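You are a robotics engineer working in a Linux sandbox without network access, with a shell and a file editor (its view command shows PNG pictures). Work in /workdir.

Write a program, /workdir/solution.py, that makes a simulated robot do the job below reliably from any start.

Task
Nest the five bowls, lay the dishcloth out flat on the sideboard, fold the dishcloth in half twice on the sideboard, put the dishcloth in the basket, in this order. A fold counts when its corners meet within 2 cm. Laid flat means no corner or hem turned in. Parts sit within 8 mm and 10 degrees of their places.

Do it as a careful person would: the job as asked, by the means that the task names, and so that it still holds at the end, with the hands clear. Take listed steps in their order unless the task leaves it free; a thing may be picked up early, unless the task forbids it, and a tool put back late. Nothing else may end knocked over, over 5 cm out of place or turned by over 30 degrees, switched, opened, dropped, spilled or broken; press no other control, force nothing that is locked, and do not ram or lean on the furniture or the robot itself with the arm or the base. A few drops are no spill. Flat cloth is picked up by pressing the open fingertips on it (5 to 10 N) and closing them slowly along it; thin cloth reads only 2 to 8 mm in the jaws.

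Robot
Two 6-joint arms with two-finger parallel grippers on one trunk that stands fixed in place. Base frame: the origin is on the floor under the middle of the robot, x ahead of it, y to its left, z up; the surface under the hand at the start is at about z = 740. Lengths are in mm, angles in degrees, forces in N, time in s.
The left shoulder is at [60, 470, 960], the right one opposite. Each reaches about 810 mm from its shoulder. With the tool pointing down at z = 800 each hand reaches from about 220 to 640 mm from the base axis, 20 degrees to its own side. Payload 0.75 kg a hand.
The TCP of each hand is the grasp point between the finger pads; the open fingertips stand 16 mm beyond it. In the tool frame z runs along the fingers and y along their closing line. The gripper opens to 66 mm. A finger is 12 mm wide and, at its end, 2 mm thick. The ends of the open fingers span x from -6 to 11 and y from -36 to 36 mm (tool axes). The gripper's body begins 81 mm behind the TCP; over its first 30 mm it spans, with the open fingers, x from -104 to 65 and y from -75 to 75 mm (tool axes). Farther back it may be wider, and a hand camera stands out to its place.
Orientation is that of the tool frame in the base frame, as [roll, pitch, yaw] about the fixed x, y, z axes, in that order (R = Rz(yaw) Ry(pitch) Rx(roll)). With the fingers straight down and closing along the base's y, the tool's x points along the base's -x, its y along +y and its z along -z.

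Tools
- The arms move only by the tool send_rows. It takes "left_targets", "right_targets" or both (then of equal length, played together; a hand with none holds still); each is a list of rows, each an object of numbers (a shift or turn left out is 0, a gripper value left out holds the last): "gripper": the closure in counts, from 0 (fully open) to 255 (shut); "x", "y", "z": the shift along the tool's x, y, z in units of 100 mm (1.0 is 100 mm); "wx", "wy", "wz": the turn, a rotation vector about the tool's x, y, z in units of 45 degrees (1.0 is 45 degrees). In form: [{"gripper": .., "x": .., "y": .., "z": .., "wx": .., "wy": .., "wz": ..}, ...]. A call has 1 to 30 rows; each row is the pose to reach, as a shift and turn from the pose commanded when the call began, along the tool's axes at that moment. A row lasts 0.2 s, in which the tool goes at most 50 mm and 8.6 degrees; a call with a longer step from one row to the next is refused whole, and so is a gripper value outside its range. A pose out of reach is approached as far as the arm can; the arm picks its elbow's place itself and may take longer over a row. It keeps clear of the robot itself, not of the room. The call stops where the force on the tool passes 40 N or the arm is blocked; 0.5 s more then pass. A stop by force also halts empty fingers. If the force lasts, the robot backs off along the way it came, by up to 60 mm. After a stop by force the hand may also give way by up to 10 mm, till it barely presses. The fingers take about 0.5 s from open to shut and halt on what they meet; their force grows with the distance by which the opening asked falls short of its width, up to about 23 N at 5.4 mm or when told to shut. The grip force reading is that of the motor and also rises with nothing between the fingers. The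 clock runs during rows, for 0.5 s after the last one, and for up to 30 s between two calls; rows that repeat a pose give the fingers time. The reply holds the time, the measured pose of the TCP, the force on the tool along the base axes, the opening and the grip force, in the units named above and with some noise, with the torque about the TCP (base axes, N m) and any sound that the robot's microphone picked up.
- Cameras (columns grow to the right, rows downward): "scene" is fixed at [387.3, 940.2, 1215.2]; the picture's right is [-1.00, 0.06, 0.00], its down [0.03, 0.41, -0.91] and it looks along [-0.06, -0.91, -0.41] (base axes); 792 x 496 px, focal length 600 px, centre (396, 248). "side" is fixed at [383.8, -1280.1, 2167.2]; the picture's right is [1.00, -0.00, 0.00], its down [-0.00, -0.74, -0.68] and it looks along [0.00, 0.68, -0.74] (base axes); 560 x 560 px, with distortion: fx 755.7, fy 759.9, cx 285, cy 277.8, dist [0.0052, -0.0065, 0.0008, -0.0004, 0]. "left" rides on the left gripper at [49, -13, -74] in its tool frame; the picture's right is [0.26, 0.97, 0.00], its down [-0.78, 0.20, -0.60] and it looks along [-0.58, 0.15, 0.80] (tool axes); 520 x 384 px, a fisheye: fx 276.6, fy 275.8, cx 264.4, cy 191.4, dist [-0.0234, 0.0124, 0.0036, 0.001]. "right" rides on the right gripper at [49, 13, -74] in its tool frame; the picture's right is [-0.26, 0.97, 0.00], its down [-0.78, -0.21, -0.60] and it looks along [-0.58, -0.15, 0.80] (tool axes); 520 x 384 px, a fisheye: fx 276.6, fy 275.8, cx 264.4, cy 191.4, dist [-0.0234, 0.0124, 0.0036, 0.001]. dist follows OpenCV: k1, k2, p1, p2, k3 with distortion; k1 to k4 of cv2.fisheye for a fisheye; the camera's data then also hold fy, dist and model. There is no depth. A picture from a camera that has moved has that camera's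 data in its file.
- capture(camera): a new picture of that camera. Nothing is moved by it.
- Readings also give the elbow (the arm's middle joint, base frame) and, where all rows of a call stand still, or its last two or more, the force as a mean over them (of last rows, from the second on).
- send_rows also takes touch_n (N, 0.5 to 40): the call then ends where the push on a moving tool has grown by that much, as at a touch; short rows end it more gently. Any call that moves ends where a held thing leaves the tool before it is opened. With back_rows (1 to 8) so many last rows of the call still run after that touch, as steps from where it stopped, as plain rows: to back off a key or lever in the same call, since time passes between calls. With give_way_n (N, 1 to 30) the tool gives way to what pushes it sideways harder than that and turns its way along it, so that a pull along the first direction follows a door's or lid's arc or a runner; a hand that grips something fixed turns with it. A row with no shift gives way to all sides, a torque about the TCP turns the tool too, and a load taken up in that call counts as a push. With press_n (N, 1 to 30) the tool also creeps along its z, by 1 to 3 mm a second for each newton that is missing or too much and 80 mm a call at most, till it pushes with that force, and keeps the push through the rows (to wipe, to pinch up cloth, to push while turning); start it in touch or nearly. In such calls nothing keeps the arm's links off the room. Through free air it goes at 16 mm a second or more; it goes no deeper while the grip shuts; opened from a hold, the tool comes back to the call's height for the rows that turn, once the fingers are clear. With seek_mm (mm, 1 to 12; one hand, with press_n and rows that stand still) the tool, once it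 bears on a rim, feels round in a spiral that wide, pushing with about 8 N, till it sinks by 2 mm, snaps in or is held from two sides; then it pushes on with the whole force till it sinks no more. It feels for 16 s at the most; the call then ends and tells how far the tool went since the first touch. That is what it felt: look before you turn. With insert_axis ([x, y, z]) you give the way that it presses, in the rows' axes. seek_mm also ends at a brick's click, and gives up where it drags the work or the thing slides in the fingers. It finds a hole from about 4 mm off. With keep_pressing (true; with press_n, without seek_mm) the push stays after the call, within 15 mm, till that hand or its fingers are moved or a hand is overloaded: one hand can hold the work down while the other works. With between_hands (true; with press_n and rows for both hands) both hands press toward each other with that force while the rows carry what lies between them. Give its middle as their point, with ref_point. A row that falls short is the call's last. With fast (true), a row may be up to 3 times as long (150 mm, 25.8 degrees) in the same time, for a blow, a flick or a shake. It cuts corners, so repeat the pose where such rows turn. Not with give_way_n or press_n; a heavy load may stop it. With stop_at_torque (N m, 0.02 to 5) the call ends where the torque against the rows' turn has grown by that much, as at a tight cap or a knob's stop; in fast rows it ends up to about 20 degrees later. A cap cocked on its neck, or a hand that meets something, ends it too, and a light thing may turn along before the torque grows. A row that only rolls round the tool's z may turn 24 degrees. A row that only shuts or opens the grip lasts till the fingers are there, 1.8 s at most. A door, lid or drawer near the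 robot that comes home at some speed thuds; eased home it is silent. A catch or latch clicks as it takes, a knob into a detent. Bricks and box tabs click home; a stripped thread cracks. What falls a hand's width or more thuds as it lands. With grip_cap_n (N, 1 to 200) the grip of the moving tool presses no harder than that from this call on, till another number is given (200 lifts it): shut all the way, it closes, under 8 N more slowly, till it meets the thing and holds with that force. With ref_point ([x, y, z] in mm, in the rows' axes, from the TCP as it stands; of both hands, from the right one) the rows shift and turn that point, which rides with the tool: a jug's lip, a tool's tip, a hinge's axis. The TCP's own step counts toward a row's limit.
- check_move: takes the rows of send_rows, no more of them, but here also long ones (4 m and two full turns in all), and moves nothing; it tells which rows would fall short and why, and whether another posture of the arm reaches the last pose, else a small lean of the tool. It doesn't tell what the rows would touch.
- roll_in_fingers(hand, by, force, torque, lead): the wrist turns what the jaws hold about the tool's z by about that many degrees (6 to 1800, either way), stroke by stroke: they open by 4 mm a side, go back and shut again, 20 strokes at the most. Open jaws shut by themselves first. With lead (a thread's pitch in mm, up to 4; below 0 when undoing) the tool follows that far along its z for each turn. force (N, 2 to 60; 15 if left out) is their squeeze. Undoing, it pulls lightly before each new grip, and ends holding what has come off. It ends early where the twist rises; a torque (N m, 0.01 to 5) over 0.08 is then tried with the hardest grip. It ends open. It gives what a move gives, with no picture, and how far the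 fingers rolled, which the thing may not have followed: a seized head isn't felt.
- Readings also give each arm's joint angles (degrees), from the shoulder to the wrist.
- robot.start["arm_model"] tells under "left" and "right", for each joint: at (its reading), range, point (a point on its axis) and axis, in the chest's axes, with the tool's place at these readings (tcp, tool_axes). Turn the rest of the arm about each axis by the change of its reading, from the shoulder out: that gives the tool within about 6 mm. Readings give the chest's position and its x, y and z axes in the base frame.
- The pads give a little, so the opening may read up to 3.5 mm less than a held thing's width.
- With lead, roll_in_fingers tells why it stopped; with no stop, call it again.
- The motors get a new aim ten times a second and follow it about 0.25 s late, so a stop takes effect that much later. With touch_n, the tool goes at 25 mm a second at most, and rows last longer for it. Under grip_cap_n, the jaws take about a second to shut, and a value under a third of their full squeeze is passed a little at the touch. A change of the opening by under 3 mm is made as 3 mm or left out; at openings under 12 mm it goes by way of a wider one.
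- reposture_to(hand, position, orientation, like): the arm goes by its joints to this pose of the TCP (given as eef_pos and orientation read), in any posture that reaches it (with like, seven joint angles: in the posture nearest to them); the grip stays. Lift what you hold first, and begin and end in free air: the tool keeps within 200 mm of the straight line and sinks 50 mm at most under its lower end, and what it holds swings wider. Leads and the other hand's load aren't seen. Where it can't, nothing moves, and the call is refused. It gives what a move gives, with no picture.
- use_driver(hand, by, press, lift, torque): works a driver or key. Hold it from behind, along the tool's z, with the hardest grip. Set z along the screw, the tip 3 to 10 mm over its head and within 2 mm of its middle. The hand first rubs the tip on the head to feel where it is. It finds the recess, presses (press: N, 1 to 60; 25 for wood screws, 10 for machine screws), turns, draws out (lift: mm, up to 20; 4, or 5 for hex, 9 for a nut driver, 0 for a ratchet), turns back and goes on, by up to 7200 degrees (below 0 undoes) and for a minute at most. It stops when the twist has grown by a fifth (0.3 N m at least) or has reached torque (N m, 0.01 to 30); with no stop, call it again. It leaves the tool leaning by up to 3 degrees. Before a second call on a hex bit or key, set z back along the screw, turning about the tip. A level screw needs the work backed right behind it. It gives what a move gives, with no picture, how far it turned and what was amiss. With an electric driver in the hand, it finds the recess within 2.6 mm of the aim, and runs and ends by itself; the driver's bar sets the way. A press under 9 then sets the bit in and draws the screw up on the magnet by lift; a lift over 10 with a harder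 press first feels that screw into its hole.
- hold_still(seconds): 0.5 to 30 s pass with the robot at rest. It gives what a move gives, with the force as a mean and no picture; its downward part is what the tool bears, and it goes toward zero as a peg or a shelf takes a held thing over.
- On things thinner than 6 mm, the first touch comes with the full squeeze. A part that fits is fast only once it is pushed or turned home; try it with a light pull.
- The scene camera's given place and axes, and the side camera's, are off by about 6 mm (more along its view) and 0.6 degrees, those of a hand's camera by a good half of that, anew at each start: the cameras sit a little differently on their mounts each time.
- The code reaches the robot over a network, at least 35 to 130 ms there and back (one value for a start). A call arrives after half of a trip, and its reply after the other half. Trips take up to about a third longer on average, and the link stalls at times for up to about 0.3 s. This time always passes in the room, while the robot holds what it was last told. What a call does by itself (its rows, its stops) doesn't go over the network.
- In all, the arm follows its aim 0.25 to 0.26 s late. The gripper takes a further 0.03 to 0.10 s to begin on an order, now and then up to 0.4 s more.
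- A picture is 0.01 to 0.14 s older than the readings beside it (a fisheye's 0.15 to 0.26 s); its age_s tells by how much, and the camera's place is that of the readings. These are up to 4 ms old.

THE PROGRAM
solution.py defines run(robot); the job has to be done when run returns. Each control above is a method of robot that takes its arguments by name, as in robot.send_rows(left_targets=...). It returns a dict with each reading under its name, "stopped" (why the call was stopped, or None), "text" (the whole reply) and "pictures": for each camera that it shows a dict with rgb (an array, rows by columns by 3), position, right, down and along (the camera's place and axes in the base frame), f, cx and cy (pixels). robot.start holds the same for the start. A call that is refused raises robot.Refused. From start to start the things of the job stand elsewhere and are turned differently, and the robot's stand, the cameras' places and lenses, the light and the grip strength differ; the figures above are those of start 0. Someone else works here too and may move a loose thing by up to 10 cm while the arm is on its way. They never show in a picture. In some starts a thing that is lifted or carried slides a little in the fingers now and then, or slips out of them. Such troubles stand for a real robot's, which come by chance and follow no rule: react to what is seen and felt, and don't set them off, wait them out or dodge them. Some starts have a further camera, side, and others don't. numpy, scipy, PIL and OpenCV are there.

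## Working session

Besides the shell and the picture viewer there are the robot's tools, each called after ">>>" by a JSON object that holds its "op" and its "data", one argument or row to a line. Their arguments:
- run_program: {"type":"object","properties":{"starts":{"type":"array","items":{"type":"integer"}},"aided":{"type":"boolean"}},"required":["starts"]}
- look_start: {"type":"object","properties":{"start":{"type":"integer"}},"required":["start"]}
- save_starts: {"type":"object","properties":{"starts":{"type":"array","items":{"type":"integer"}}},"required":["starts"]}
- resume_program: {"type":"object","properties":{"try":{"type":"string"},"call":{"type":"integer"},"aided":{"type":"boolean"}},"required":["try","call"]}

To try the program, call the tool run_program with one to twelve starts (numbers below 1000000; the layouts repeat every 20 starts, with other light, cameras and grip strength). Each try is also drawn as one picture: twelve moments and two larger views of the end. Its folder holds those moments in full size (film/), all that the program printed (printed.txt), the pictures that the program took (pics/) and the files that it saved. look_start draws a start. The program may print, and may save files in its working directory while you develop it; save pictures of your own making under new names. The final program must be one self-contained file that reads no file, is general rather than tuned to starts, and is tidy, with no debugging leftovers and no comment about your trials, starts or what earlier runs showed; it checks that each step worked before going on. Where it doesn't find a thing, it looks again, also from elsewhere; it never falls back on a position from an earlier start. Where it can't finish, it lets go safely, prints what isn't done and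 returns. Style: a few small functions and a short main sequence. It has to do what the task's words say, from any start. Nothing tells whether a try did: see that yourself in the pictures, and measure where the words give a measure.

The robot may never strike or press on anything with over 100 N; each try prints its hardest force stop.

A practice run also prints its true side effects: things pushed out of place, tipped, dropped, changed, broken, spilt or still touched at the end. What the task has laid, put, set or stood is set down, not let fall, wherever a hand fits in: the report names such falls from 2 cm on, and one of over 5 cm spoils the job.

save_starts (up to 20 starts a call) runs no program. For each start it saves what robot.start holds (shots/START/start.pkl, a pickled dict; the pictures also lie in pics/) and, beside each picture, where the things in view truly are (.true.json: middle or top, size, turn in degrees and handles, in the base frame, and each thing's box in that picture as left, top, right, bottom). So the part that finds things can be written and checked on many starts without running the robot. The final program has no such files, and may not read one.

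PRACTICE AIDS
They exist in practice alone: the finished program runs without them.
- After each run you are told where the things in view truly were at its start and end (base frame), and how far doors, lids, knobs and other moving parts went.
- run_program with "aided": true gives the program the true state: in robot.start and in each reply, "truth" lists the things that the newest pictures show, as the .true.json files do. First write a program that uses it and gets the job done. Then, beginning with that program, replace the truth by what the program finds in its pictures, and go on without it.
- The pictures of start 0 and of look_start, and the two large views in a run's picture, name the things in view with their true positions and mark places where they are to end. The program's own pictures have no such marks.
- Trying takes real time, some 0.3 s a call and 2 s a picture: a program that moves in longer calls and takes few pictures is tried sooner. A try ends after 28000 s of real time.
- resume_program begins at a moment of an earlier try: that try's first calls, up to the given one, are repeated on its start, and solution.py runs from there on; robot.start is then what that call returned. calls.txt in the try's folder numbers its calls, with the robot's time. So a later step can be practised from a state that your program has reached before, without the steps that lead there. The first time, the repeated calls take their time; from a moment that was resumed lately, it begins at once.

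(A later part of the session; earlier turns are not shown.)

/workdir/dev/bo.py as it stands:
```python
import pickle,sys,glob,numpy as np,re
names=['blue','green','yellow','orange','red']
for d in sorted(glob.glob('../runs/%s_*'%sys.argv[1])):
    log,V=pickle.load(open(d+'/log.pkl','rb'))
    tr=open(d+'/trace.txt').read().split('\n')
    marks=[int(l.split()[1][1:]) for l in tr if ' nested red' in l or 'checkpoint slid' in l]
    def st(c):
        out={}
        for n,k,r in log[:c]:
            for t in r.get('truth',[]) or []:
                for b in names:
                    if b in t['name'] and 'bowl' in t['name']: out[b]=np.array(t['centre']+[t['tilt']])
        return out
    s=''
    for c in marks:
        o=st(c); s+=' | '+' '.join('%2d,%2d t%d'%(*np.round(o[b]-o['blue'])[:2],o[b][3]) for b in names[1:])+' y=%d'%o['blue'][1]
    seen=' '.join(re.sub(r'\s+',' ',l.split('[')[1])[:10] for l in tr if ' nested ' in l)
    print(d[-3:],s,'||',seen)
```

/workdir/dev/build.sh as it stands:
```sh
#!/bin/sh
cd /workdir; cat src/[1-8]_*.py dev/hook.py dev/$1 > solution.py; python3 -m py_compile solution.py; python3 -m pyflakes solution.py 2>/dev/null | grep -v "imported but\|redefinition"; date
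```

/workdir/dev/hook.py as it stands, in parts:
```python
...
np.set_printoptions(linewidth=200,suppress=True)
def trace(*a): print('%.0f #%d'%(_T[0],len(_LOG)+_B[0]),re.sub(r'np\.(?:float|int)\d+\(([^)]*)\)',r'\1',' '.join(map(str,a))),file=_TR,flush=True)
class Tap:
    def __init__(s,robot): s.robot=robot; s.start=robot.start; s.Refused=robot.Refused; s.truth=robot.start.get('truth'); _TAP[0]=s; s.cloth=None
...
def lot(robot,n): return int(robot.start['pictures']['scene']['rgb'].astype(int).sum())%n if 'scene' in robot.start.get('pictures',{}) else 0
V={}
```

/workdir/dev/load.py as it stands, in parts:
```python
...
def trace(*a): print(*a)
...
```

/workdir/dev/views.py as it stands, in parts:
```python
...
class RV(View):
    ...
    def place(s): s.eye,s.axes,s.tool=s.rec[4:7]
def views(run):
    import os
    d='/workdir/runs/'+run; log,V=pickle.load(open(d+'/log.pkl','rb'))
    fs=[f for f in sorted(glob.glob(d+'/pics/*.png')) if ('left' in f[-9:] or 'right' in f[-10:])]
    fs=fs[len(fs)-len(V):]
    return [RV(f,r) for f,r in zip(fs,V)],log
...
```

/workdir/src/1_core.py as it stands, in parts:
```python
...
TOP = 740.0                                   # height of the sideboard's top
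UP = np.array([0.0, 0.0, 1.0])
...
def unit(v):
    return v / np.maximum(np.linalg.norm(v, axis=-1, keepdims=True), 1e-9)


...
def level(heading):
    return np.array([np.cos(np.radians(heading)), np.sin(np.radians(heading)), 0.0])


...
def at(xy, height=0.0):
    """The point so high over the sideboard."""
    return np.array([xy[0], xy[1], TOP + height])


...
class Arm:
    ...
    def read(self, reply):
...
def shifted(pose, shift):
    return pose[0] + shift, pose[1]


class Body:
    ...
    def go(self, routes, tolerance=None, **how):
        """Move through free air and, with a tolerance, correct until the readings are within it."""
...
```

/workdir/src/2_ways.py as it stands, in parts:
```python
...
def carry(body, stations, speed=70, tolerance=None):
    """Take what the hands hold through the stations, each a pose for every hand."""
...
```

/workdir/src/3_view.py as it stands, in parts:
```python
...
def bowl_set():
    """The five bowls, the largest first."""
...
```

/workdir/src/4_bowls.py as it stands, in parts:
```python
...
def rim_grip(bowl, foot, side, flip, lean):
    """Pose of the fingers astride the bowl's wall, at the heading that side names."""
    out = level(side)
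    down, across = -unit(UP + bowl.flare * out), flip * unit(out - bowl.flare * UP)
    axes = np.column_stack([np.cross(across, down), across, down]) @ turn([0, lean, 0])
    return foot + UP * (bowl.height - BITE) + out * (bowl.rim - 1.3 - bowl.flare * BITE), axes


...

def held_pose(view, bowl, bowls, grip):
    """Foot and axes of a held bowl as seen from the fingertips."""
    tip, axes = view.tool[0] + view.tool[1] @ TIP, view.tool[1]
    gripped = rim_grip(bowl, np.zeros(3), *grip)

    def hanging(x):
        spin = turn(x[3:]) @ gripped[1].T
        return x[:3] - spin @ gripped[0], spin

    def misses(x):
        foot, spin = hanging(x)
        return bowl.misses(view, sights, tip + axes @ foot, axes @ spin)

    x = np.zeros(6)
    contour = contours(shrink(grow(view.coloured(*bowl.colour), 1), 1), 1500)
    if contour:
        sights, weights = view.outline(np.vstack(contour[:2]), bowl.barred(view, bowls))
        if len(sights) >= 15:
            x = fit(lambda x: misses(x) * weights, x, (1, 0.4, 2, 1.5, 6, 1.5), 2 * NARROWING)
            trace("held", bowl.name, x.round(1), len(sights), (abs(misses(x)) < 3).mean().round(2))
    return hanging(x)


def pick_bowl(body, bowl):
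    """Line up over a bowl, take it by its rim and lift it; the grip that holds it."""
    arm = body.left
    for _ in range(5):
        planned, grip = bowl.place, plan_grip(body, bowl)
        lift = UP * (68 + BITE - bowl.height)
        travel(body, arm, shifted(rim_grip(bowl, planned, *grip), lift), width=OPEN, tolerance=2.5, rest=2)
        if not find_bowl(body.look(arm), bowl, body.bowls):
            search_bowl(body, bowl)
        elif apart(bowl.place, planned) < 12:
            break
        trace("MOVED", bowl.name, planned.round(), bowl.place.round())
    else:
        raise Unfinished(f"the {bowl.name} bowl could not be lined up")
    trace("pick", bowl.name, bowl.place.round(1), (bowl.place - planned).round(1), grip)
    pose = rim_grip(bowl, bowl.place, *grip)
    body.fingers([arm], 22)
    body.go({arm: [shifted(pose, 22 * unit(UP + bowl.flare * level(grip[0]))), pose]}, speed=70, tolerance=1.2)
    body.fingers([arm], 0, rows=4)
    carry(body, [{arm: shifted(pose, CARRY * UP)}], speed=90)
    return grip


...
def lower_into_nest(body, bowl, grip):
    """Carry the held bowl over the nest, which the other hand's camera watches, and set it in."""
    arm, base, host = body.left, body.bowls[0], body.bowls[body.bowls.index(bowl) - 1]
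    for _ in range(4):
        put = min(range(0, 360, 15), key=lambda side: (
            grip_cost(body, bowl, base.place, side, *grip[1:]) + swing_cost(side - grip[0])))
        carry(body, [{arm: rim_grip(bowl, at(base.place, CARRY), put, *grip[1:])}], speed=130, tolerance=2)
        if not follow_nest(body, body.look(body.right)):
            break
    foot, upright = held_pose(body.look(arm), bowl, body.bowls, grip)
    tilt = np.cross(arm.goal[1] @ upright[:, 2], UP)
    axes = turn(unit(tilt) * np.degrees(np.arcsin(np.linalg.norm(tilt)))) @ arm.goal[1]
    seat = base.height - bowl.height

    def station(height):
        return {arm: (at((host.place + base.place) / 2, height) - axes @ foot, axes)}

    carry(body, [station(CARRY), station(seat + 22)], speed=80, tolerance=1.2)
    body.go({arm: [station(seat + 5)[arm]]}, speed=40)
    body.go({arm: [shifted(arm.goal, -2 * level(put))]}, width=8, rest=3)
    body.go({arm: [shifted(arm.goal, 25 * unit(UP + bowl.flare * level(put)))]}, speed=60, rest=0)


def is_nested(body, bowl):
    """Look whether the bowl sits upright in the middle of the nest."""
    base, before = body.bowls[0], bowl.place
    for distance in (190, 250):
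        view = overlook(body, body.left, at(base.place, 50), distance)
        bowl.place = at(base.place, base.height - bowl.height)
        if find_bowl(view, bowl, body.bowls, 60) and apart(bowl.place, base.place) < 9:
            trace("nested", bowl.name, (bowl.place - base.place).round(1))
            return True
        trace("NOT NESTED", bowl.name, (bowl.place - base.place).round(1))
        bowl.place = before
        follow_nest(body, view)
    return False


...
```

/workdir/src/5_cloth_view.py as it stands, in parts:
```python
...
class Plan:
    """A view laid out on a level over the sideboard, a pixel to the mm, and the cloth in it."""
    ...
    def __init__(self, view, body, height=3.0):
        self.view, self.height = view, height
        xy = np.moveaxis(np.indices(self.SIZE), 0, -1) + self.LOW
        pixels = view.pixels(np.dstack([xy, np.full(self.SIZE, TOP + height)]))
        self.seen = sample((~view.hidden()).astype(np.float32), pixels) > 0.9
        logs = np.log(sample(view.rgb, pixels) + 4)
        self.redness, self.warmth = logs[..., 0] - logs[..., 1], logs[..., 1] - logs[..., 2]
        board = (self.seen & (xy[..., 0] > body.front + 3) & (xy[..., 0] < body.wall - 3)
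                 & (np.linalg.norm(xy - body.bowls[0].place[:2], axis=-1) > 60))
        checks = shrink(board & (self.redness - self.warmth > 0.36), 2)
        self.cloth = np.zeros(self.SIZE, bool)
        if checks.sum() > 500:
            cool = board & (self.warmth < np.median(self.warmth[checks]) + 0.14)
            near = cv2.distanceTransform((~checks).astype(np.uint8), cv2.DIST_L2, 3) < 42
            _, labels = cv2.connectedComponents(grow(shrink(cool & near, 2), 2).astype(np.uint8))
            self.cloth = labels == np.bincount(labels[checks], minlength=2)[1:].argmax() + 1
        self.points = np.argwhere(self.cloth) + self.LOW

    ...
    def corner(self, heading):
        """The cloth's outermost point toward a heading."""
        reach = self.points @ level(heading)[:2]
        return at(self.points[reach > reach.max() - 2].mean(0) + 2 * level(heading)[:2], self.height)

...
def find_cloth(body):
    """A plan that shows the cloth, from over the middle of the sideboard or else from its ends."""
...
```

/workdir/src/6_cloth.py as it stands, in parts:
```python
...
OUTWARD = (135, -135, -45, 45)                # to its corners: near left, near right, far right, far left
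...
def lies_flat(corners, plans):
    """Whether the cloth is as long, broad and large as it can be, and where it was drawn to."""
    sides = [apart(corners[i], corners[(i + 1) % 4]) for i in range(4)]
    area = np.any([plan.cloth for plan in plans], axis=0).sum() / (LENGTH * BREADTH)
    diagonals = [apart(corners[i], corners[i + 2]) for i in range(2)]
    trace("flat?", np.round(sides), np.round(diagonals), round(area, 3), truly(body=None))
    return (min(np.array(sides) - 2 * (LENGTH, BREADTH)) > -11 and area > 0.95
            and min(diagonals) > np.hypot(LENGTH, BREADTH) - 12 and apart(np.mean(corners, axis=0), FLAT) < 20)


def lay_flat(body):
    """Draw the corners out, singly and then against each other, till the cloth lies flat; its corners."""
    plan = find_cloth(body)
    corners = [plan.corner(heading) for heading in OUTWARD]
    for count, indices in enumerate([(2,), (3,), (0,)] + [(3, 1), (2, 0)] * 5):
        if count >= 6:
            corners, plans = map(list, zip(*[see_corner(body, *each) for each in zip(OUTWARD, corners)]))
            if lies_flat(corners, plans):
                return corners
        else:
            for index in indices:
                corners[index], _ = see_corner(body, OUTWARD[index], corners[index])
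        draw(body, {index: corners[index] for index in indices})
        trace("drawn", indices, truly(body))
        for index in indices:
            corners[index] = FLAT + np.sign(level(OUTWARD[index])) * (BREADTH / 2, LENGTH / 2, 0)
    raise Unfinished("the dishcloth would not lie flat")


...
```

```bash
cd /workdir
python3 - <<'E'
import re
p='src/4_bowls.py'; s=open(p).read()
a=s.index('def held_pose'); b=s.index('def pick_bowl')
s=s[:a]+s[b:]
a=s.index('    foot, upright = held_pose'); b=s.index('def is_nested')
s=s[:a]+'''    middle, seat = (host.place + base.place) / 2, base.height - bowl.height
    rise = V["rise"][body.bowls.index(bowl) - 1]
    carry(body, [{arm: rim_grip(bowl, at(middle, seat + 26), put, *grip[1:])}], speed=80, tolerance=1.2)
    trace("held", bowl.name, rise)
    body.go({arm: [rim_grip(bowl, at(middle, seat + rise), put, *grip[1:])]}, speed=40)
    body.go({arm: [shifted(arm.goal, -1 * level(put))]}, width=8, rest=3)
    body.go({arm: [shifted(arm.goal, 22 * unit(UP + bowl.flare * level(put)))]}, speed=60, rest=0)


'''+s[b:]
open(p,'w').write(s)
p='src/5_cloth_view.py'; s=open(p).read()
old=s[s.index('        board = (self.seen'):s.index('        checks = shrink')]
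s=s.replace(old,'''        board = self.seen & (xy[..., 0] > body.front + 3) & (xy[..., 0] < body.wall - 3)
        for bowl_height in (0, 50):
            spots = xy + (view.eye[:2] - xy) * (bowl_height - height) / (view.eye[2] - TOP - height)
            board &= np.linalg.norm(spots - body.bowls[0].place[:2], axis=-1) > 62
''')
s=s.replace('''            self.cloth = labels == np.bincount(labels[checks], minlength=2)[1:].argmax() + 1
''','''            self.cloth = (np.bincount(labels[checks], minlength=labels.max() + 1) > 200)[labels] & (labels > 0)
''')
open(p,'w').write(s)
p='src/6_cloth.py'; s=open(p).read()
s=s.replace('''            if lies_flat(corners, plans):''','''            if lies_flat(corners, plans + [find_cloth(body)]):''')
s=s.replace("area > 0.95","area > 0.88")
open(p,'w').write(s)
E
cat > dev/n1.py <<'E'
def vary(robot):
    k=lot(robot,1009)
    V.update([dict(w1=41,f1=9,half1=0),dict(w1=66,f1=5,half1=33)][k%2])
    V['rise']=np.roll([7,9,11,13],k//2%4).tolist()
E
cd dev; cat > t3.py <<'E'
from views import *
import sys
class B: front,wall=250.7,642.6; bowls=bowl_set()
for r in sorted(glob.glob('../runs/069_*')):
    r=r[8:]; V,log=views(r)
    st=pickle.load(open('../runs/'+r+'/slid.pkl','rb')); B.bowls[0].place=st['bowls'][0]
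    v=[v for v in V if v.rec[0]>st['call']][0]
    P=[Plan(v,B)]+[Plan(v,B) for v in V[-4:]]
    seen=np.any([p.seen for p in P],0)[80:360,385:745].mean()
    print(r,[p.corner(h)[:2].round().tolist() for p,h in zip(P[1:],OUTWARD)],np.any([p.cloth for p in P[1:]],0).sum()/100800,seen.round(3),[len(p.points) for p in P])
E
python3 t3.py
```

```text
069_start100 [[280.0, 188.0], [280.0, -173.0], [559.0, -175.0], [559.0, 184.0]] 0.7048115079365079 0.978 [37113, 29902, 32529, 28495, 26279]
069_start101 [[280.0, 185.0], [282.0, -174.0], [557.0, -176.0], [559.0, 184.0]] 0.6493650793650794 0.977 [37793, 28569, 24782, 25876, 25260]
069_start102 [[281.0, 185.0], [282.0, -174.0], [556.0, -177.0], [559.0, 183.0]] 0.6988194444444444 0.989 [38314, 30410, 31582, 26925, 28973]
069_start103 [[280.0, 184.0], [282.0, -174.0], [558.0, -174.0], [557.0, 185.0]] 0.6793253968253968 0.974 [36544, 28399, 28839, 26929, 28302]
069_start104 [[280.0, 184.0], [282.0, -173.0], [561.0, -173.0], [559.0, 184.0]] 0.7095039682539682 0.977 [37426, 34457, 29382, 27176, 28049]
069_start105 [[279.0, 184.0], [282.0, -174.0], [560.0, -172.0], [557.0, 186.0]] 0.6679365079365079 0.969 [35014, 29127, 27523, 25120, 25366]
069_start106 [[279.0, 186.0], [282.0, -174.0], [557.0, -176.0], [558.0, 186.0]] 0.7006646825396825 0.972 [36296, 32292, 28449, 25012, 25955]
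069_start107 [[280.0, 185.0], [281.0, -173.0], [558.0, -176.0], [560.0, 183.0]] 0.7070138888888889 0.975 [37655, 33800, 29671, 25942, 25414]
069_start108 [[279.0, 183.0], [281.0, -173.0], [557.0, -176.0], [558.0, 184.0]] 0.6907440476190476 0.981 [37099, 31934, 29891, 24343, 25855]
069_start109 [[278.0, 184.0], [283.0, -173.0], [559.0, -174.0], [557.0, 184.0]] 0.6760416666666667 0.975 [36584, 29327, 28847, 26776, 27436]
069_start110 [[280.0, 185.0], [283.0, -171.0], [557.0, -173.0], [560.0, 185.0]] 0.6929464285714285 0.971 [36676, 32178, 27945, 28751, 28395]
069_start111 [[280.0, 186.0], [281.0, -174.0], [558.0, -175.0], [559.0, 184.0]] 0.6730853174603174 0.976 [36864, 33829, 24278, 24898, 27984]
```

```bash
cd /workdir && python3 - <<'E'
p='dev/hook.py'; s=open(p).read()
s=s.replace("file=_TR,flush=True)\nclass Tap","file=_TR,flush=True); a[0] in V.get('shots',()) and _TAP[0].capture(camera='scene')\nclass Tap")
s=s.replace("def trace(*a): print(","def trace(*a): a=(str(a[0]),)+a[1:]; print(")
open(p,'w').write(s)
E
cat >> dev/n1.py <<'E'
    V['shots']=('hang','low','FOLD1','QUARTER')
E
sh dev/build.sh n1.py
```

```text
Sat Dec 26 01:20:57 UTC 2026
```

>>> {"op": "run_program", "data": {
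  "starts": [112,113,114,115,116,117,118,119,120,121,122,123],
  "aided": true
}}

```text
start 112: the program ran to its end; ended at 364 s after 251 calls; force stops 0; side effects: none; picture: runs/070_start112/film.png
truly, at the start (base frame, mm): blue prep bowl middle [343.0, 242.0, 765.0], turned -107.0 degrees; green prep bowl middle [566.0, 363.0, 763.0], turned -101.0 degrees; yellow prep bowl middle [401.0, 369.0, 761.0], turned -70.0 degrees; orange prep bowl middle [475.0, 144.0, 759.0], turned -56.0 degrees; red prep bowl middle [582.0, 176.0, 757.0], turned -100.0 degrees; dishcloth middle [417.0, -28.0, 753.0], its own corners [[337.0, 77.0, 741.0], [332.0, -116.0, 741.0], [520.0, -131.0, 751.0], [513.0, 60.0, 741.0]], 40% lying open; sideboard top [448.0, -30.0, 740.0], turned 90.0 degrees; cloth basket top [440.0, -355.0, 744.0], turned -90.0 degrees; basket middle [440.0, -355.0, 762.0], turned -90.0 degrees
truly, at the end (base frame, mm): blue prep bowl middle [345.0, 318.0, 765.0], turned -107.0 degrees; green prep bowl middle [346.0, 319.0, 767.0], turned -103.0 degrees; yellow prep bowl middle [347.0, 322.0, 769.0], turned -67.0 degrees; orange prep bowl middle [346.0, 320.0, 771.0], turned -82.0 degrees; red prep bowl middle [344.0, 324.0, 773.0], turned -66.0 degrees; dishcloth middle [405.0, -42.0, 744.0], its own corners [[427.0, 151.0, 741.0], [479.0, -204.0, 741.0], [477.0, -220.0, 741.0], [466.0, 135.0, 741.0]], 55% lying open; sideboard top [448.0, -30.0, 740.0], turned 90.0 degrees; cloth basket top [440.0, -355.0, 744.0], turned -90.0 degrees; basket middle [440.0, -355.0, 762.0], turned -90.0 degrees
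Not done: the first fold did not come out even.

start 113: the program ran to its end; ended at 413 s after 283 calls; force stops 0; side effects: none; picture: runs/070_start113/film.png
truly, at the start (base frame, mm): blue prep bowl middle [351.0, 196.0, 765.0], turned -73.0 degrees; green prep bowl middle [561.0, 363.0, 763.0], turned -86.0 degrees; yellow prep bowl middle [393.0, 359.0, 761.0], turned -106.0 degrees; orange prep bowl middle [473.0, 212.0, 759.0], turned -88.0 degrees; red prep bowl middle [583.0, 139.0, 757.0], turned -56.0 degrees; dishcloth middle [417.0, -28.0, 753.0], its own corners [[337.0, 77.0, 741.0], [332.0, -116.0, 741.0], [520.0, -131.0, 751.0], [513.0, 60.0, 741.0]], 40% lying open; sideboard top [448.0, -30.0, 740.0], turned 90.0 degrees; cloth basket top [440.0, -355.0, 744.0], turned -90.0 degrees; basket middle [440.0, -355.0, 762.0], turned -90.0 degrees
truly, at the end (base frame, mm): blue prep bowl middle [354.0, 315.0, 765.0], turned -75.0 degrees; green prep bowl middle [354.0, 318.0, 767.0], turned -73.0 degrees; yellow prep bowl middle [355.0, 320.0, 769.0], turned -104.0 degrees; orange prep bowl middle [353.0, 317.0, 771.0], turned -93.0 degrees; red prep bowl middle [355.0, 318.0, 773.0], turned -18.0 degrees; dishcloth middle [418.0, -56.0, 747.0], its own corners [[485.0, 75.0, 741.0], [489.0, -145.0, 741.0], [489.0, -146.0, 743.0], [480.0, 65.0, 744.0]], 34% lying open; sideboard top [448.0, -30.0, 740.0], turned 90.0 degrees; cloth basket top [440.0, -355.0, 744.0], turned -90.0 degrees; basket middle [440.0, -355.0, 762.0], turned -90.0 degrees; lunch carrier leaflet middle [529.0, -248.0, 544.0], turned -90.0 degrees
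Not done: the right hand cannot reach [458. -49. 921.].

start 114: the program ran to its end; ended at 436 s after 286 calls; force stops 0; side effects: none; picture: runs/070_start114/film.png
truly, at the start (base frame, mm): blue prep bowl middle [333.0, 201.0, 765.0], turned -99.0 degrees; green prep bowl middle [572.0, 353.0, 763.0], turned -90.0 degrees; yellow prep bowl middle [464.0, 382.0, 761.0], turned -90.0 degrees; orange prep bowl middle [504.0, 166.0, 759.0], turned -80.0 degrees; red prep bowl middle [545.0, 249.0, 757.0], turned -77.0 degrees; dishcloth middle [417.0, -28.0, 753.0], its own corners [[337.0, 77.0, 741.0], [332.0, -116.0, 741.0], [520.0, -131.0, 751.0], [513.0, 60.0, 741.0]], 40% lying open; sideboard top [448.0, -30.0, 740.0], turned 90.0 degrees; cloth basket top [440.0, -355.0, 744.0], turned -90.0 degrees; basket middle [440.0, -355.0, 762.0], turned -90.0 degrees
truly, at the end (base frame, mm): blue prep bowl middle [334.0, 318.0, 765.0], turned -101.0 degrees; green prep bowl middle [337.0, 317.0, 767.0], turned -63.0 degrees; yellow prep bowl middle [335.0, 321.0, 769.0], turned -90.0 degrees; orange prep bowl middle [332.0, 319.0, 771.0], turned -107.0 degrees; red prep bowl middle [335.0, 320.0, 773.0], turned -52.0 degrees; dishcloth middle [409.0, -40.0, 750.0], its own corners [[464.0, 118.0, 741.0], [472.0, -185.0, 741.0], [488.0, -156.0, 742.0], [473.0, 86.0, 743.0]], 41% lying open; sideboard top [448.0, -30.0, 740.0], turned 90.0 degrees; cloth basket top [440.0, -355.0, 744.0], turned -90.0 degrees; basket middle [440.0, -355.0, 762.0], turned -90.0 degrees
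Not done: the right hand cannot reach [455. -46. 921.].

start 115: the program ran to its end; ended at 411 s after 280 calls; force stops 0; side effects: none; picture: runs/070_start115/film.png
truly, at the start (base frame, mm): blue prep bowl middle [358.0, 226.0, 765.0], turned -93.0 degrees; green prep bowl middle [552.0, 358.0, 763.0], turned -93.0 degrees; yellow prep bowl middle [417.0, 358.0, 761.0], turned -78.0 degrees; orange prep bowl middle [481.0, 238.0, 759.0], turned -82.0 degrees; red prep bowl middle [537.0, 131.0, 757.0], turned -105.0 degrees; dishcloth middle [417.0, -28.0, 753.0], its own corners [[337.0, 77.0, 741.0], [332.0, -116.0, 741.0], [520.0, -131.0, 751.0], [513.0, 60.0, 741.0]], 40% lying open; sideboard top [448.0, -30.0, 740.0], turned 90.0 degrees; cloth basket top [440.0, -355.0, 744.0], turned -90.0 degrees; basket middle [440.0, -355.0, 762.0], turned -90.0 degrees
truly, at the end (base frame, mm): blue prep bowl middle [359.0, 317.0, 765.0], turned -94.0 degrees; green prep bowl middle [360.0, 319.0, 767.0], turned -97.0 degrees; yellow prep bowl middle [358.0, 318.0, 769.0], turned -82.0 degrees; orange prep bowl middle [359.0, 321.0, 771.0], turned -55.0 degrees; red prep bowl middle [360.0, 319.0, 773.0], turned -170.0 degrees; dishcloth middle [408.0, -44.0, 749.0], its own corners [[494.0, 85.0, 741.0], [466.0, -156.0, 741.0], [466.0, -156.0, 743.0], [494.0, 78.0, 743.0]], 38% lying open; sideboard top [448.0, -30.0, 740.0], turned 90.0 degrees; cloth basket top [440.0, -355.0, 744.0], turned -90.0 degrees; basket middle [440.0, -355.0, 762.0], turned -90.0 degrees
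Not done: the fingers did not catch the dishcloth.

start 116: the program ran to its end; ended at 438 s after 307 calls; force stops 0; side effects: none; picture: runs/070_start116/film.png
truly, at the start (base frame, mm): blue prep bowl middle [324.0, 319.0, 765.0], turned -90.0 degrees; green prep bowl middle [577.0, 352.0, 763.0], turned -91.0 degrees; yellow prep bowl middle [469.0, 342.0, 761.0], turned -87.0 degrees; orange prep bowl middle [527.0, 145.0, 759.0], turned -78.0 degrees; red prep bowl middle [475.0, 245.0, 757.0], turned -107.0 degrees; dishcloth middle [417.0, -28.0, 753.0], its own corners [[337.0, 77.0, 741.0], [332.0, -116.0, 741.0], [520.0, -131.0, 751.0], [513.0, 60.0, 741.0]], 40% lying open; sideboard top [448.0, -30.0, 740.0], turned 90.0 degrees; cloth basket top [440.0, -355.0, 744.0], turned -90.0 degrees; basket middle [440.0, -355.0, 762.0], turned -90.0 degrees
truly, at the end (base frame, mm): blue prep bowl middle [325.0, 320.0, 765.0], turned -90.0 degrees; green prep bowl middle [325.0, 318.0, 767.0], turned -164.0 degrees; yellow prep bowl middle [326.0, 323.0, 769.0], turned -84.0 degrees; orange prep bowl middle [327.0, 322.0, 771.0], turned -139.0 degrees; red prep bowl middle [325.0, 318.0, 773.0], turned -105.0 degrees; dishcloth middle [361.0, 18.0, 753.0], its own corners [[239.0, 2.0, 741.0], [261.0, 4.0, 743.0], [280.0, -43.0, 741.0], [328.0, -50.0, 741.0]], 29% lying open; sideboard top [448.0, -30.0, 740.0], turned 90.0 degrees; cloth basket top [440.0, -355.0, 744.0], turned -90.0 degrees; basket middle [440.0, -355.0, 762.0], turned -90.0 degrees
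Not done: the second fold did not come out even.

start 117: the program ran to its end; ended at 416 s after 276 calls; force stops 0; side effects: dish cloth is still touched; picture: runs/070_start117/film.png
truly, at the start (base frame, mm): blue prep bowl middle [339.0, 253.0, 765.0], turned -93.0 degrees; green prep bowl middle [581.0, 360.0, 763.0], turned -88.0 degrees; yellow prep bowl middle [468.0, 363.0, 761.0], turned -84.0 degrees; orange prep bowl middle [554.0, 144.0, 759.0], turned -82.0 degrees; red prep bowl middle [483.0, 228.0, 757.0], turned -91.0 degrees; dishcloth middle [417.0, -27.0, 753.0], its own corners [[337.0, 77.0, 741.0], [332.0, -116.0, 741.0], [520.0, -131.0, 751.0], [513.0, 61.0, 741.0]], 40% lying open; sideboard top [448.0, -30.0, 740.0], turned 90.0 degrees; cloth basket top [440.0, -355.0, 744.0], turned -90.0 degrees
truly, at the end (base frame, mm): blue prep bowl middle [339.0, 323.0, 765.0], turned -91.0 degrees; green prep bowl middle [339.0, 325.0, 767.0], turned -58.0 degrees; yellow prep bowl middle [341.0, 329.0, 769.0], turned -78.0 degrees; orange prep bowl middle [343.0, 325.0, 771.0], turned -142.0 degrees; red prep bowl middle [339.0, 323.0, 773.0], turned -109.0 degrees; dishcloth middle [408.0, -48.0, 743.0], its own corners [[454.0, 143.0, 741.0], [478.0, -216.0, 741.0], [476.0, -225.0, 741.0], [463.0, 132.0, 743.0]], 54% lying open; sideboard top [448.0, -30.0, 740.0], turned 90.0 degrees; cloth basket top [440.0, -355.0, 744.0], turned -90.0 degrees; basket middle [440.0, -355.0, 762.0], turned -90.0 degrees
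Not done: an arm was stopped on its way.

start 118: the program ran to its end; ended at 431 s after 280 calls; force stops 0; side effects: none; picture: runs/070_start118/film.png
truly, at the start (base frame, mm): blue prep bowl middle [361.0, 168.0, 765.0], turned -100.0 degrees; green prep bowl middle [542.0, 362.0, 763.0], turned -95.0 degrees; yellow prep bowl middle [396.0, 384.0, 761.0], turned -90.0 degrees; orange prep bowl middle [585.0, 124.0, 759.0], turned -90.0 degrees; red prep bowl middle [557.0, 233.0, 757.0], turned -62.0 degrees; dishcloth middle [417.0, -27.0, 753.0], its own corners [[337.0, 77.0, 741.0], [332.0, -116.0, 741.0], [520.0, -131.0, 751.0], [513.0, 61.0, 741.0]], 40% lying open; sideboard top [448.0, -30.0, 740.0], turned 90.0 degrees; cloth basket top [440.0, -355.0, 744.0], turned -90.0 degrees; basket middle [440.0, -355.0, 762.0], turned -90.0 degrees
truly, at the end (base frame, mm): blue prep bowl middle [362.0, 315.0, 765.0], turned -101.0 degrees; green prep bowl middle [364.0, 315.0, 767.0], turned -96.0 degrees; yellow prep bowl middle [360.0, 316.0, 769.0], turned -104.0 degrees; orange prep bowl middle [358.0, 318.0, 771.0], turned -48.0 degrees; red prep bowl middle [361.0, 317.0, 773.0], turned -64.0 degrees; dishcloth middle [408.0, -55.0, 749.0], its own corners [[476.0, 85.0, 741.0], [471.0, -174.0, 741.0], [483.0, -158.0, 743.0], [487.0, 48.0, 741.0]], 38% lying open; sideboard top [448.0, -30.0, 740.0], turned 90.0 degrees; cloth basket top [440.0, -355.0, 744.0], turned -90.0 degrees; basket middle [440.0, -355.0, 762.0], turned -90.0 degrees
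Not done: the right hand cannot reach [459. -56. 935.].

start 119: the program ran to its end; ended at 426 s after 281 calls; force stops 0; side effects: none; picture: runs/070_start119/film.png
truly, at the start (base frame, mm): blue prep bowl middle [338.0, 182.0, 765.0], turned -87.0 degrees; green prep bowl middle [546.0, 363.0, 763.0], turned -88.0 degrees; yellow prep bowl middle [428.0, 353.0, 761.0], turned -83.0 degrees; orange prep bowl middle [547.0, 136.0, 759.0], turned -61.0 degrees; red prep bowl middle [499.0, 254.0, 757.0], turned -76.0 degrees; dishcloth middle [417.0, -28.0, 753.0], its own corners [[337.0, 77.0, 741.0], [332.0, -116.0, 741.0], [520.0, -131.0, 751.0], [513.0, 60.0, 741.0]], 40% lying open; sideboard top [448.0, -30.0, 740.0], turned 90.0 degrees; cloth basket top [440.0, -355.0, 744.0], turned -90.0 degrees; basket middle [440.0, -355.0, 762.0], turned -90.0 degrees
truly, at the end (base frame, mm): blue prep bowl middle [340.0, 320.0, 765.0], turned -86.0 degrees; green prep bowl middle [340.0, 323.0, 767.0], turned -74.0 degrees; yellow prep bowl middle [340.0, 324.0, 769.0], turned -85.0 degrees; orange prep bowl middle [339.0, 322.0, 771.0], turned -113.0 degrees; red prep bowl middle [342.0, 324.0, 773.0], turned -70.0 degrees; dishcloth middle [395.0, -53.0, 748.0], its own corners [[465.0, 68.0, 741.0], [459.0, -143.0, 741.0], [459.0, -144.0, 743.0], [463.0, 59.0, 743.0]], 32% lying open; sideboard top [448.0, -30.0, 740.0], turned 90.0 degrees; cloth basket top [440.0, -355.0, 744.0], turned -90.0 degrees; basket middle [440.0, -355.0, 762.0], turned -90.0 degrees
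Not done: the right hand cannot reach [458. -55. 935.].

start 120: the program ran to its end; ended at 396 s after 275 calls; force stops 0; side effects: none; picture: runs/070_start120/film.png
truly, at the start (base frame, mm): blue prep bowl middle [337.0, 271.0, 765.0], turned -92.0 degrees; green prep bowl middle [542.0, 370.0, 763.0], turned -90.0 degrees; yellow prep bowl middle [436.0, 351.0, 761.0], turned -90.0 degrees; orange prep bowl middle [562.0, 136.0, 759.0], turned -85.0 degrees; red prep bowl middle [501.0, 243.0, 757.0], turned -108.0 degrees; dishcloth middle [417.0, -27.0, 753.0], its own corners [[337.0, 77.0, 741.0], [332.0, -116.0, 741.0], [520.0, -131.0, 751.0], [513.0, 61.0, 741.0]], 40% lying open; sideboard top [448.0, -30.0, 740.0], turned 90.0 degrees; cloth basket top [440.0, -355.0, 744.0], turned -90.0 degrees; basket middle [440.0, -355.0, 762.0], turned -90.0 degrees
truly, at the end (base frame, mm): blue prep bowl middle [336.0, 314.0, 765.0], turned -92.0 degrees; green prep bowl middle [337.0, 316.0, 767.0], turned -73.0 degrees; yellow prep bowl middle [337.0, 318.0, 769.0], turned -89.0 degrees; orange prep bowl middle [336.0, 317.0, 771.0], turned -176.0 degrees; red prep bowl middle [332.0, 316.0, 773.0], turned -133.0 degrees; dishcloth middle [418.0, -41.0, 744.0], its own corners [[495.0, 126.0, 741.0], [474.0, -206.0, 741.0], [478.0, -205.0, 743.0], [499.0, 112.0, 743.0]], 49% lying open; sideboard top [448.0, -30.0, 740.0], turned 90.0 degrees; cloth basket top [440.0, -355.0, 744.0], turned -90.0 degrees; basket middle [440.0, -355.0, 762.0], turned -90.0 degrees
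Not done: the fingers did not catch the dishcloth.

start 121: the program ran to its end; ended at 410 s after 283 calls; force stops 0; side effects: none; picture: runs/070_start121/film.png
truly, at the start (base frame, mm): blue prep bowl middle [338.0, 221.0, 765.0], turned -95.0 degrees; green prep bowl middle [567.0, 344.0, 763.0], turned -90.0 degrees; yellow prep bowl middle [382.0, 354.0, 761.0], turned -108.0 degrees; orange prep bowl middle [534.0, 141.0, 759.0], turned -122.0 degrees; red prep bowl middle [515.0, 241.0, 757.0], turned -86.0 degrees; dishcloth middle [417.0, -28.0, 753.0], its own corners [[337.0, 77.0, 741.0], [332.0, -116.0, 741.0], [520.0, -131.0, 751.0], [513.0, 60.0, 741.0]], 40% lying open; sideboard top [448.0, -30.0, 740.0], turned 90.0 degrees; cloth basket top [440.0, -355.0, 744.0], turned -90.0 degrees; basket middle [440.0, -355.0, 762.0], turned -90.0 degrees
truly, at the end (base frame, mm): blue prep bowl middle [337.0, 321.0, 765.0], turned -94.0 degrees; green prep bowl middle [340.0, 324.0, 767.0], turned -58.0 degrees; yellow prep bowl middle [338.0, 328.0, 769.0], turned -109.0 degrees; orange prep bowl middle [337.0, 325.0, 771.0], turned 179.0 degrees; red prep bowl middle [337.0, 322.0, 773.0], turned -132.0 degrees; dishcloth middle [388.0, -45.0, 748.0], its own corners [[431.0, 112.0, 741.0], [455.0, -151.0, 741.0], [457.0, -162.0, 742.0], [467.0, 83.0, 741.0]], 41% lying open; sideboard top [448.0, -30.0, 740.0], turned 90.0 degrees; cloth basket top [440.0, -355.0, 744.0], turned -90.0 degrees; basket middle [440.0, -355.0, 762.0], turned -90.0 degrees
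Not done: the fingers did not catch the dishcloth.

start 122: the program ran to its end; ended at 413 s after 285 calls; force stops 0; side effects: none; picture: runs/070_start122/film.png
truly, at the start (base frame, mm): blue prep bowl middle [339.0, 320.0, 765.0], turned -74.0 degrees; green prep bowl middle [574.0, 368.0, 763.0], turned -90.0 degrees; yellow prep bowl middle [465.0, 355.0, 761.0], turned -100.0 degrees; orange prep bowl middle [436.0, 149.0, 759.0], turned -88.0 degrees; red prep bowl middle [561.0, 210.0, 757.0], turned -98.0 degrees; dishcloth middle [417.0, -28.0, 753.0], its own corners [[337.0, 77.0, 741.0], [332.0, -116.0, 741.0], [520.0, -131.0, 751.0], [513.0, 60.0, 741.0]], 40% lying open; sideboard top [448.0, -30.0, 740.0], turned 90.0 degrees; cloth basket top [440.0, -355.0, 744.0], turned -90.0 degrees; basket middle [440.0, -355.0, 762.0], turned -90.0 degrees
truly, at the end (base frame, mm): blue prep bowl middle [339.0, 321.0, 765.0], turned -73.0 degrees; green prep bowl middle [338.0, 318.0, 767.0], turned -163.0 degrees; yellow prep bowl middle [338.0, 322.0, 769.0], turned -98.0 degrees; orange prep bowl middle [338.0, 320.0, 771.0], turned -84.0 degrees; red prep bowl middle [338.0, 318.0, 773.0], turned 169.0 degrees; dishcloth middle [360.0, 43.0, 753.0], its own corners [[290.0, 98.0, 741.0], [251.0, 87.0, 742.0], [286.0, -43.0, 743.0], [287.0, -33.0, 741.0]], 30% lying open; sideboard top [448.0, -30.0, 740.0], turned 90.0 degrees; cloth basket top [440.0, -355.0, 744.0], turned -90.0 degrees; basket middle [440.0, -355.0, 762.0], turned -90.0 degrees
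Not done: the second fold did not come out even.

start 123: the program ran to its end; ended at 482 s after 333 calls; force stops 0; side effects: none; picture: runs/070_start123/film.png
truly, at the start (base frame, mm): blue prep bowl middle [333.0, 289.0, 765.0], turned -99.0 degrees; green prep bowl middle [557.0, 373.0, 763.0], turned -90.0 degrees; yellow prep bowl middle [449.0, 369.0, 761.0], turned -96.0 degrees; orange prep bowl middle [462.0, 164.0, 759.0], turned -93.0 degrees; red prep bowl middle [545.0, 149.0, 757.0], turned -103.0 degrees; dishcloth middle [417.0, -27.0, 753.0], its own corners [[337.0, 77.0, 741.0], [332.0, -116.0, 741.0], [520.0, -131.0, 751.0], [513.0, 61.0, 741.0]], 40% lying open; sideboard top [448.0, -30.0, 740.0], turned 90.0 degrees; cloth basket top [440.0, -355.0, 744.0], turned -90.0 degrees; basket middle [440.0, -355.0, 762.0], turned -90.0 degrees
truly, at the end (base frame, mm): blue prep bowl middle [333.0, 317.0, 765.0], turned -99.0 degrees; green prep bowl middle [336.0, 321.0, 767.0], turned -61.0 degrees; yellow prep bowl middle [333.0, 322.0, 769.0], turned -96.0 degrees; orange prep bowl middle [335.0, 322.0, 771.0], turned -107.0 degrees; red prep bowl middle [335.0, 319.0, 773.0], turned -176.0 degrees; dishcloth middle [443.0, -350.0, 749.0], its own corners [[372.0, -266.0, 747.0], [376.0, -269.0, 748.0], [354.0, -288.0, 745.0], [380.0, -272.0, 745.0]], 28% lying open; sideboard top [448.0, -30.0, 740.0], turned 90.0 degrees; cloth basket top [440.0, -355.0, 744.0], turned -90.0 degrees; basket middle [440.0, -355.0, 762.0], turned -90.0 degrees
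```

```bash
cd /workdir && for d in runs/070_*; do echo "== $d $(grep -o "'w1': [0-9]*" $d/trace.txt)"; sed -n '/checkpoint flat/,$p' $d/trace.txt | grep -E "hem|press|shut|hang|low|checkpoint fold1|FOLD1|!!" | sed '/FOLD1/q' | sed -E 's/^[0-9]+ //; s/send_rows stopped in //; s/; the commanded.*//; /hem|shut/s/\|.*//' | cut -c1-170; done
```

```text
== runs/070_start112 'w1': 66
#211 hem right 23.9 [-0.3 -0.   0. ] 
#213 hem left 15.6 [1. 0. 0.] 
#223 press [([1.2, -0.1, 0.2], 10.3, -0.07), ([0.8, -0.8, 1.0], 5.2, 0.08)]
#228 shut [2.4, 2.2] 
#232 hang | GAPS [74, -8, -7] [14, -7, 2] NL [450, 139, 782] NR [497, -217, 756] top 894 open 0.18
#238 low [[0.8, -3.4, 2.8], [2.3, 2.2, 2.3]] | GAPS [37, -14, 0] [-2, -17, 0] NL [430, 150, 741] NR [479, -205, 741] top 764 open 0.54
#241 checkpoint fold1 | GAPS [39, -16, 0] [-2, -16, 0] NL [427, 151, 741] NR [479, -204, 741] top 774 open 0.55
#248 FOLD1 357 165 1.5 | GAPS [39, -16, 0] [-2, -16, 0] NL [427, 151, 741] NR [479, -204, 741] top 774 open 0.55
== runs/070_start113 'w1': 66
#222 hem right 24.9 [-0.6  0.   0. ] 
#224 hem left 14.7 [0.9 0.  0. ] 
#233 press [([-0.2, 0.0, 0.4], 6.3, 0.09), ([-0.6, 0.7, 1.0], 6.8, -0.01)]
#237 shut [2.5, 2.3] 
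#241 hang | GAPS [24, -29, 4] [17, -2, 3] NL [520, 136, 763] NR [506, -223, 760] top 897 open 0.13
#247 low [[-0.2, 0.3, 1.8], [2.1, 1.3, 4.3]] | GAPS [-5, -8, 2] [0, -3, 2] NL [480, 139, 741] NR [484, -221, 741] top 765 open 0.51
#250 checkpoint fold1 | GAPS [-3, -8, 3] [0, -3, 2] NL [481, 139, 741] NR [484, -221, 741] top 761 open 0.52
#257 FOLD1 364 146 0.8 | GAPS [-3, -8, 3] [0, -3, 2] NL [481, 139, 741] NR [484, -221, 741] top 761 open 0.52
== runs/070_start114 'w1': 41
#227 hem right 26.8 [0.1 0.  0. ] 
#229 hem left 12.2 [ 0.9 -0.   0. ] 
#234 press [([0.9, -0.7, 0.7], 9.7, 0.06), ([1.7, -0.7, 1.0], 8.6, 0.25)]
#236 press [([1.2, -0.2, 0.5], 11.6, 0.25), ([2.2, -0.8, 1.0], 10.0, 0.17)]
#237 shut [2.3, 2.2] 
#245 hang | GAPS [2, 8, 5] [25, 3, 5] NL [507, 130, 761] NR [501, -223, 762] top 897 open 0.10
#251 low [[0.8, -0.5, 2.3], [0.6, 3.7, 2.3]] | GAPS [7, 4, 2] [0, 1, 2] NL [471, 139, 741] NR [475, -217, 741] top 763 open 0.50
#254 checkpoint fold1 | GAPS [6, 1, 2] [0, 0, 2] NL [471, 139, 741] NR [475, -217, 741] top 758 open 0.54
#261 FOLD1 359 150 0.2 | GAPS [6, 1, 2] [0, 0, 2] NL [471, 139, 741] NR [475, -217, 741] top 758 open 0.54
== runs/070_start115 'w1': 41
#221 hem right 23.8 [-0.3 -0.   0. ] 
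#223 hem left 14.7 [1. 0. 0.] 
#232 press [([1.2, 1.3, 0.3], 10.4, 0.14), ([0.1, -1.6, 1.0], 9.5, 0.0)]
#233 shut [2.5, 2.5] 
#240 hang | GAPS [15, -6, -3] [23, 2, 5] NL [497, 130, 765] NR [498, -224, 759] top 898 open 0.09
#246 low [[5.2, -0.8, 3.7], [2.9, 2.4, 2.5]] | GAPS [6, -3, 1] [2, 3, 1] NL [475, 134, 741] NR [476, -226, 741] top 764 open 0.50
#249 checkpoint fold1 | GAPS [6, -3, 1] [2, 3, 1] NL [474, 135, 741] NR [475, -225, 741] top 757 open 0.51
#256 FOLD1 358 144 -0.8 | GAPS [6, -3, 1] [2, 3, 1] NL [474, 135, 741] NR [475, -225, 741] top 757 open 0.51
== runs/070_start116 'w1': 66
#230 hem right 21.2 [ 0.2 -0.   0. ] 
#232 hem left 14.5 [1.2 0.  0. ] 
#238 press [([1.2, -0.7, -1.1], 5.9, 0.15), ([0.4, 1.3, 1.9], 6.1, -0.15)]
#242 shut [2.2, 2.6] 
#246 hang | GAPS [3, -5, 4] [21, -1, -1] NL [504, 140, 759] NR [485, -218, 760] top 895 open 0.14
#252 low [[1.1, -1.6, 2.5], [0.9, 1.7, 1.0]] | GAPS [-2, -5, 2] [1, -3, 2] NL [465, 137, 741] NR [468, -223, 741] top 760 open 0.51
#255 checkpoint fold1 | GAPS [-2, -5, 2] [2, -3, 2] NL [465, 137, 741] NR [468, -223, 741] top 758 open 0.52
#262 FOLD1 370 144 -0.4 | GAPS [-2, -5, 2] [2, -3, 2] NL [465, 137, 741] NR [468, -223, 741] top 758 open 0.52
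== runs/070_start117 'w1': 66
#232 hem right 25.2 [-0.1  0.   0. ] 
#234 hem left 15.4 [1.9 0.  0. ] 
#242 press [([-0.5, 1.1, 0.8], 4.4, -0.05), ([0.8, -1.4, 0.9], 5.4, 0.27)]
#246 shut [2.5, 2.2] 
#251 hang | GAPS [6, -11, 9] [17, -5, 5] NL [502, 141, 773] NR [507, -218, 758] top 896 open 0.15
#257 low [[0.8, -1.5, 1.3], [1.0, 2.0, 1.0]] | GAPS [6, -12, 2] [-3, -9, 0] NL [454, 145, 741] NR [479, -215, 741] top 762 open 0.53
#260 checkpoint fold1 | GAPS [9, -11, 2] [-2, -9, 0] NL [454, 143, 741] NR [478, -216, 741] top 758 open 0.55
#267 FOLD1 371 152 2.4 | GAPS [9, -11, 2] [-2, -9, 0] NL [454, 143, 741] NR [478, -216, 741] top 758 open 0.55
== runs/070_start118 'w1': 66
#223 hem right 24.3 [-0.2 -0.   0. ] 
#225 hem left 15.7 [0.5 0.  0. ] 
#230 press [([0.7, -0.0, 2.0], 5.9, -0.0), ([-0.2, -0.2, 1.7], 9.1, -0.09)]
#235 shut [2.2, 2.2] 
#240 hang | GAPS [4, -19, -11] [5, -13, 10] NL [519, 138, 773] NR [495, -220, 759] top 894 open 0.17
#246 low [[3.0, -5.1, 4.6], [1.8, 1.9, 2.4]] | GAPS [5, -15, 2] [-2, -12, 1] NL [471, 140, 741] NR [473, -221, 741] top 761 open 0.51
#249 checkpoint fold1 | GAPS [5, -15, 2] [-1, -12, 1] NL [471, 140, 741] NR [473, -221, 741] top 758 open 0.52
#256 FOLD1 372 147 0.2 | GAPS [5, -15, 2] [-1, -12, 1] NL [471, 140, 741] NR [473, -221, 741] top 758 open 0.52
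== runs/070_start119 'w1': 66
#224 hem right 24.6 [-0.2  0.   0. ] 
#226 hem left 15.7 [1.1 0.  0. ] 
#233 press [([1.7, 1.4, 0.9], 6.0, -0.09), ([1.8, -0.0, 1.0], 5.2, 0.11)]
#237 shut [2.4, 2.4] 
#241 hang | GAPS [3, -4, 4] [31, -1, 5] NL [512, 134, 760] NR [497, -222, 758] top 896 open 0.13
#247 low [[2.2, -1.6, 3.5], [1.0, 1.6, 1.0]] | GAPS [-1, -4, 2] [0, -3, 2] NL [474, 135, 741] NR [474, -224, 741] top 762 open 0.51
#250 checkpoint fold1 | GAPS [-1, -4, 2] [1, -3, 2] NL [474, 135, 741] NR [474, -224, 741] top 758 open 0.52
#257 FOLD1 364 146 0.0 | GAPS [-1, -4, 2] [1, -3, 2] NL [474, 135, 741] NR [474, -224, 741] top 758 open 0.52
== runs/070_start120 'w1': 66
#221 hem right 25.4 [-0.1  0.   0. ] 
#223 hem left 13.5 [ 1.2 -0.   0. ] 
#229 press [([0.4, -0.6, 2.5], 12.3, -0.14), ([1.0, -2.4, 1.4], 7.3, 0.01)]
#233 shut [2.4, 2.5] 
#237 hang | GAPS [2, -5, 2] [14, -1, 1] NL [511, 132, 757] NR [492, -226, 757] top 893 open 0.12
#243 low [[-0.2, 0.0, 2.4], [-0.1, 0.5, 2.5]] | GAPS [-2, -4, 2] [4, 1, 2] NL [473, 138, 741] NR [469, -224, 741] top 761 open 0.51
#246 checkpoint fold1 | GAPS [-1, -4, 2] [4, 1, 2] NL [473, 138, 741] NR [469, -224, 741] top 758 open 0.51
#253 FOLD1 363 146 0.2 | GAPS [-1, -4, 2] [4, 1, 2] NL [473, 138, 741] NR [469, -224, 741] top 758 open 0.51
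== runs/070_start121 'w1': 66
#227 hem right 23.5 [-0.  0.  0.] 
#229 hem left 14.2 [1.3 0.  0. ] 
#234 press [([0.5, 2.4, -0.5], 4.5, -0.24), ([0.6, -1.3, 1.5], 7.6, 0.2)]
#239 shut [2.3, 2.3] 
#244 hang | GAPS [4, -14, -13] [13, -9, 3] NL [499, 140, 772] NR [497, -219, 760] top 898 open 0.14
#250 low [[2.5, -3.0, 2.7], [2.9, 3.4, 2.2]] | GAPS [28, -14, 0] [0, -13, 1] NL [440, 145, 741] NR [472, -215, 741] top 768 open 0.53
#253 checkpoint fold1 | GAPS [29, -14, 0] [1, -13, 0] NL [437, 146, 741] NR [473, -213, 741] top 772 open 0.55
#260 FOLD1 363 156 0.6 | GAPS [29, -14, 0] [1, -13, 0] NL [437, 146, 741] NR [473, -213, 741] top 772 open 0.55
== runs/070_start122 'w1': 41
#213 hem right 21.9 [-0.7  0.   0. ] 
#215 hem left 15.1 [1.2 0.  0. ] 
#220 press [([0.8, -0.6, -0.7], 8.8, 0.06), ([-0.4, 0.2, 1.3], 10.9, 0.23)]
#221 shut [2.5, 2.3] 
#225 hang | GAPS [13, -1, 3] [36, 5, 5] NL [502, 135, 759] NR [500, -224, 763] top 898 open 0.11
#231 low [[-1.6, -0.8, 0.4], [-0.2, 1.6, 2.6]] | GAPS [1, 0, 2] [2, 3, 1] NL [472, 135, 741] NR [471, -225, 741] top 763 open 0.52
#234 checkpoint fold1 | GAPS [1, 0, 2] [2, 3, 1] NL [472, 135, 741] NR [471, -225, 741] top 757 open 0.51
#241 FOLD1 363 143 -0.3 | GAPS [1, 0, 2] [2, 3, 1] NL [472, 135, 741] NR [471, -225, 741] top 757 open 0.51
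== runs/070_start123 'w1': 41
#232 hem right 24.6 [ 0.1 -0.   0. ] 
#234 hem left 16.2 [1.1 0.  0. ] 
#243 press [([-0.2, -0.3, -1.0], 11.6, -0.16), ([-2.1, 1.0, -0.4], 8.6, -0.28)]
#246 press [([1.1, 0.9, -0.2], 9.3, 0.05), ([-1.2, 0.8, -0.2], 11.8, -0.08)]
#247 shut [2.3, 2.2] 
#252 hang | GAPS [8, 2, 2] [10, 2, 2] NL [511, 128, 763] NR [498, -226, 761] top 899 open 0.11
#258 low [[0.7, -2.0, 2.8], [1.2, 2.4, 3.3]] | GAPS [3, -2, 1] [2, -1, 2] NL [472, 133, 741] NR [472, -226, 741] top 765 open 0.51
#261 checkpoint fold1 | GAPS [4, -2, 1] [2, -1, 2] NL [472, 133, 741] NR [472, -226, 741] top 757 open 0.54
#268 FOLD1 360 157 0.0 | GAPS [4, -2, 1] [2, -1, 2] NL [472, 133, 741] NR [472, -226, 741] top 757 open 0.54
```

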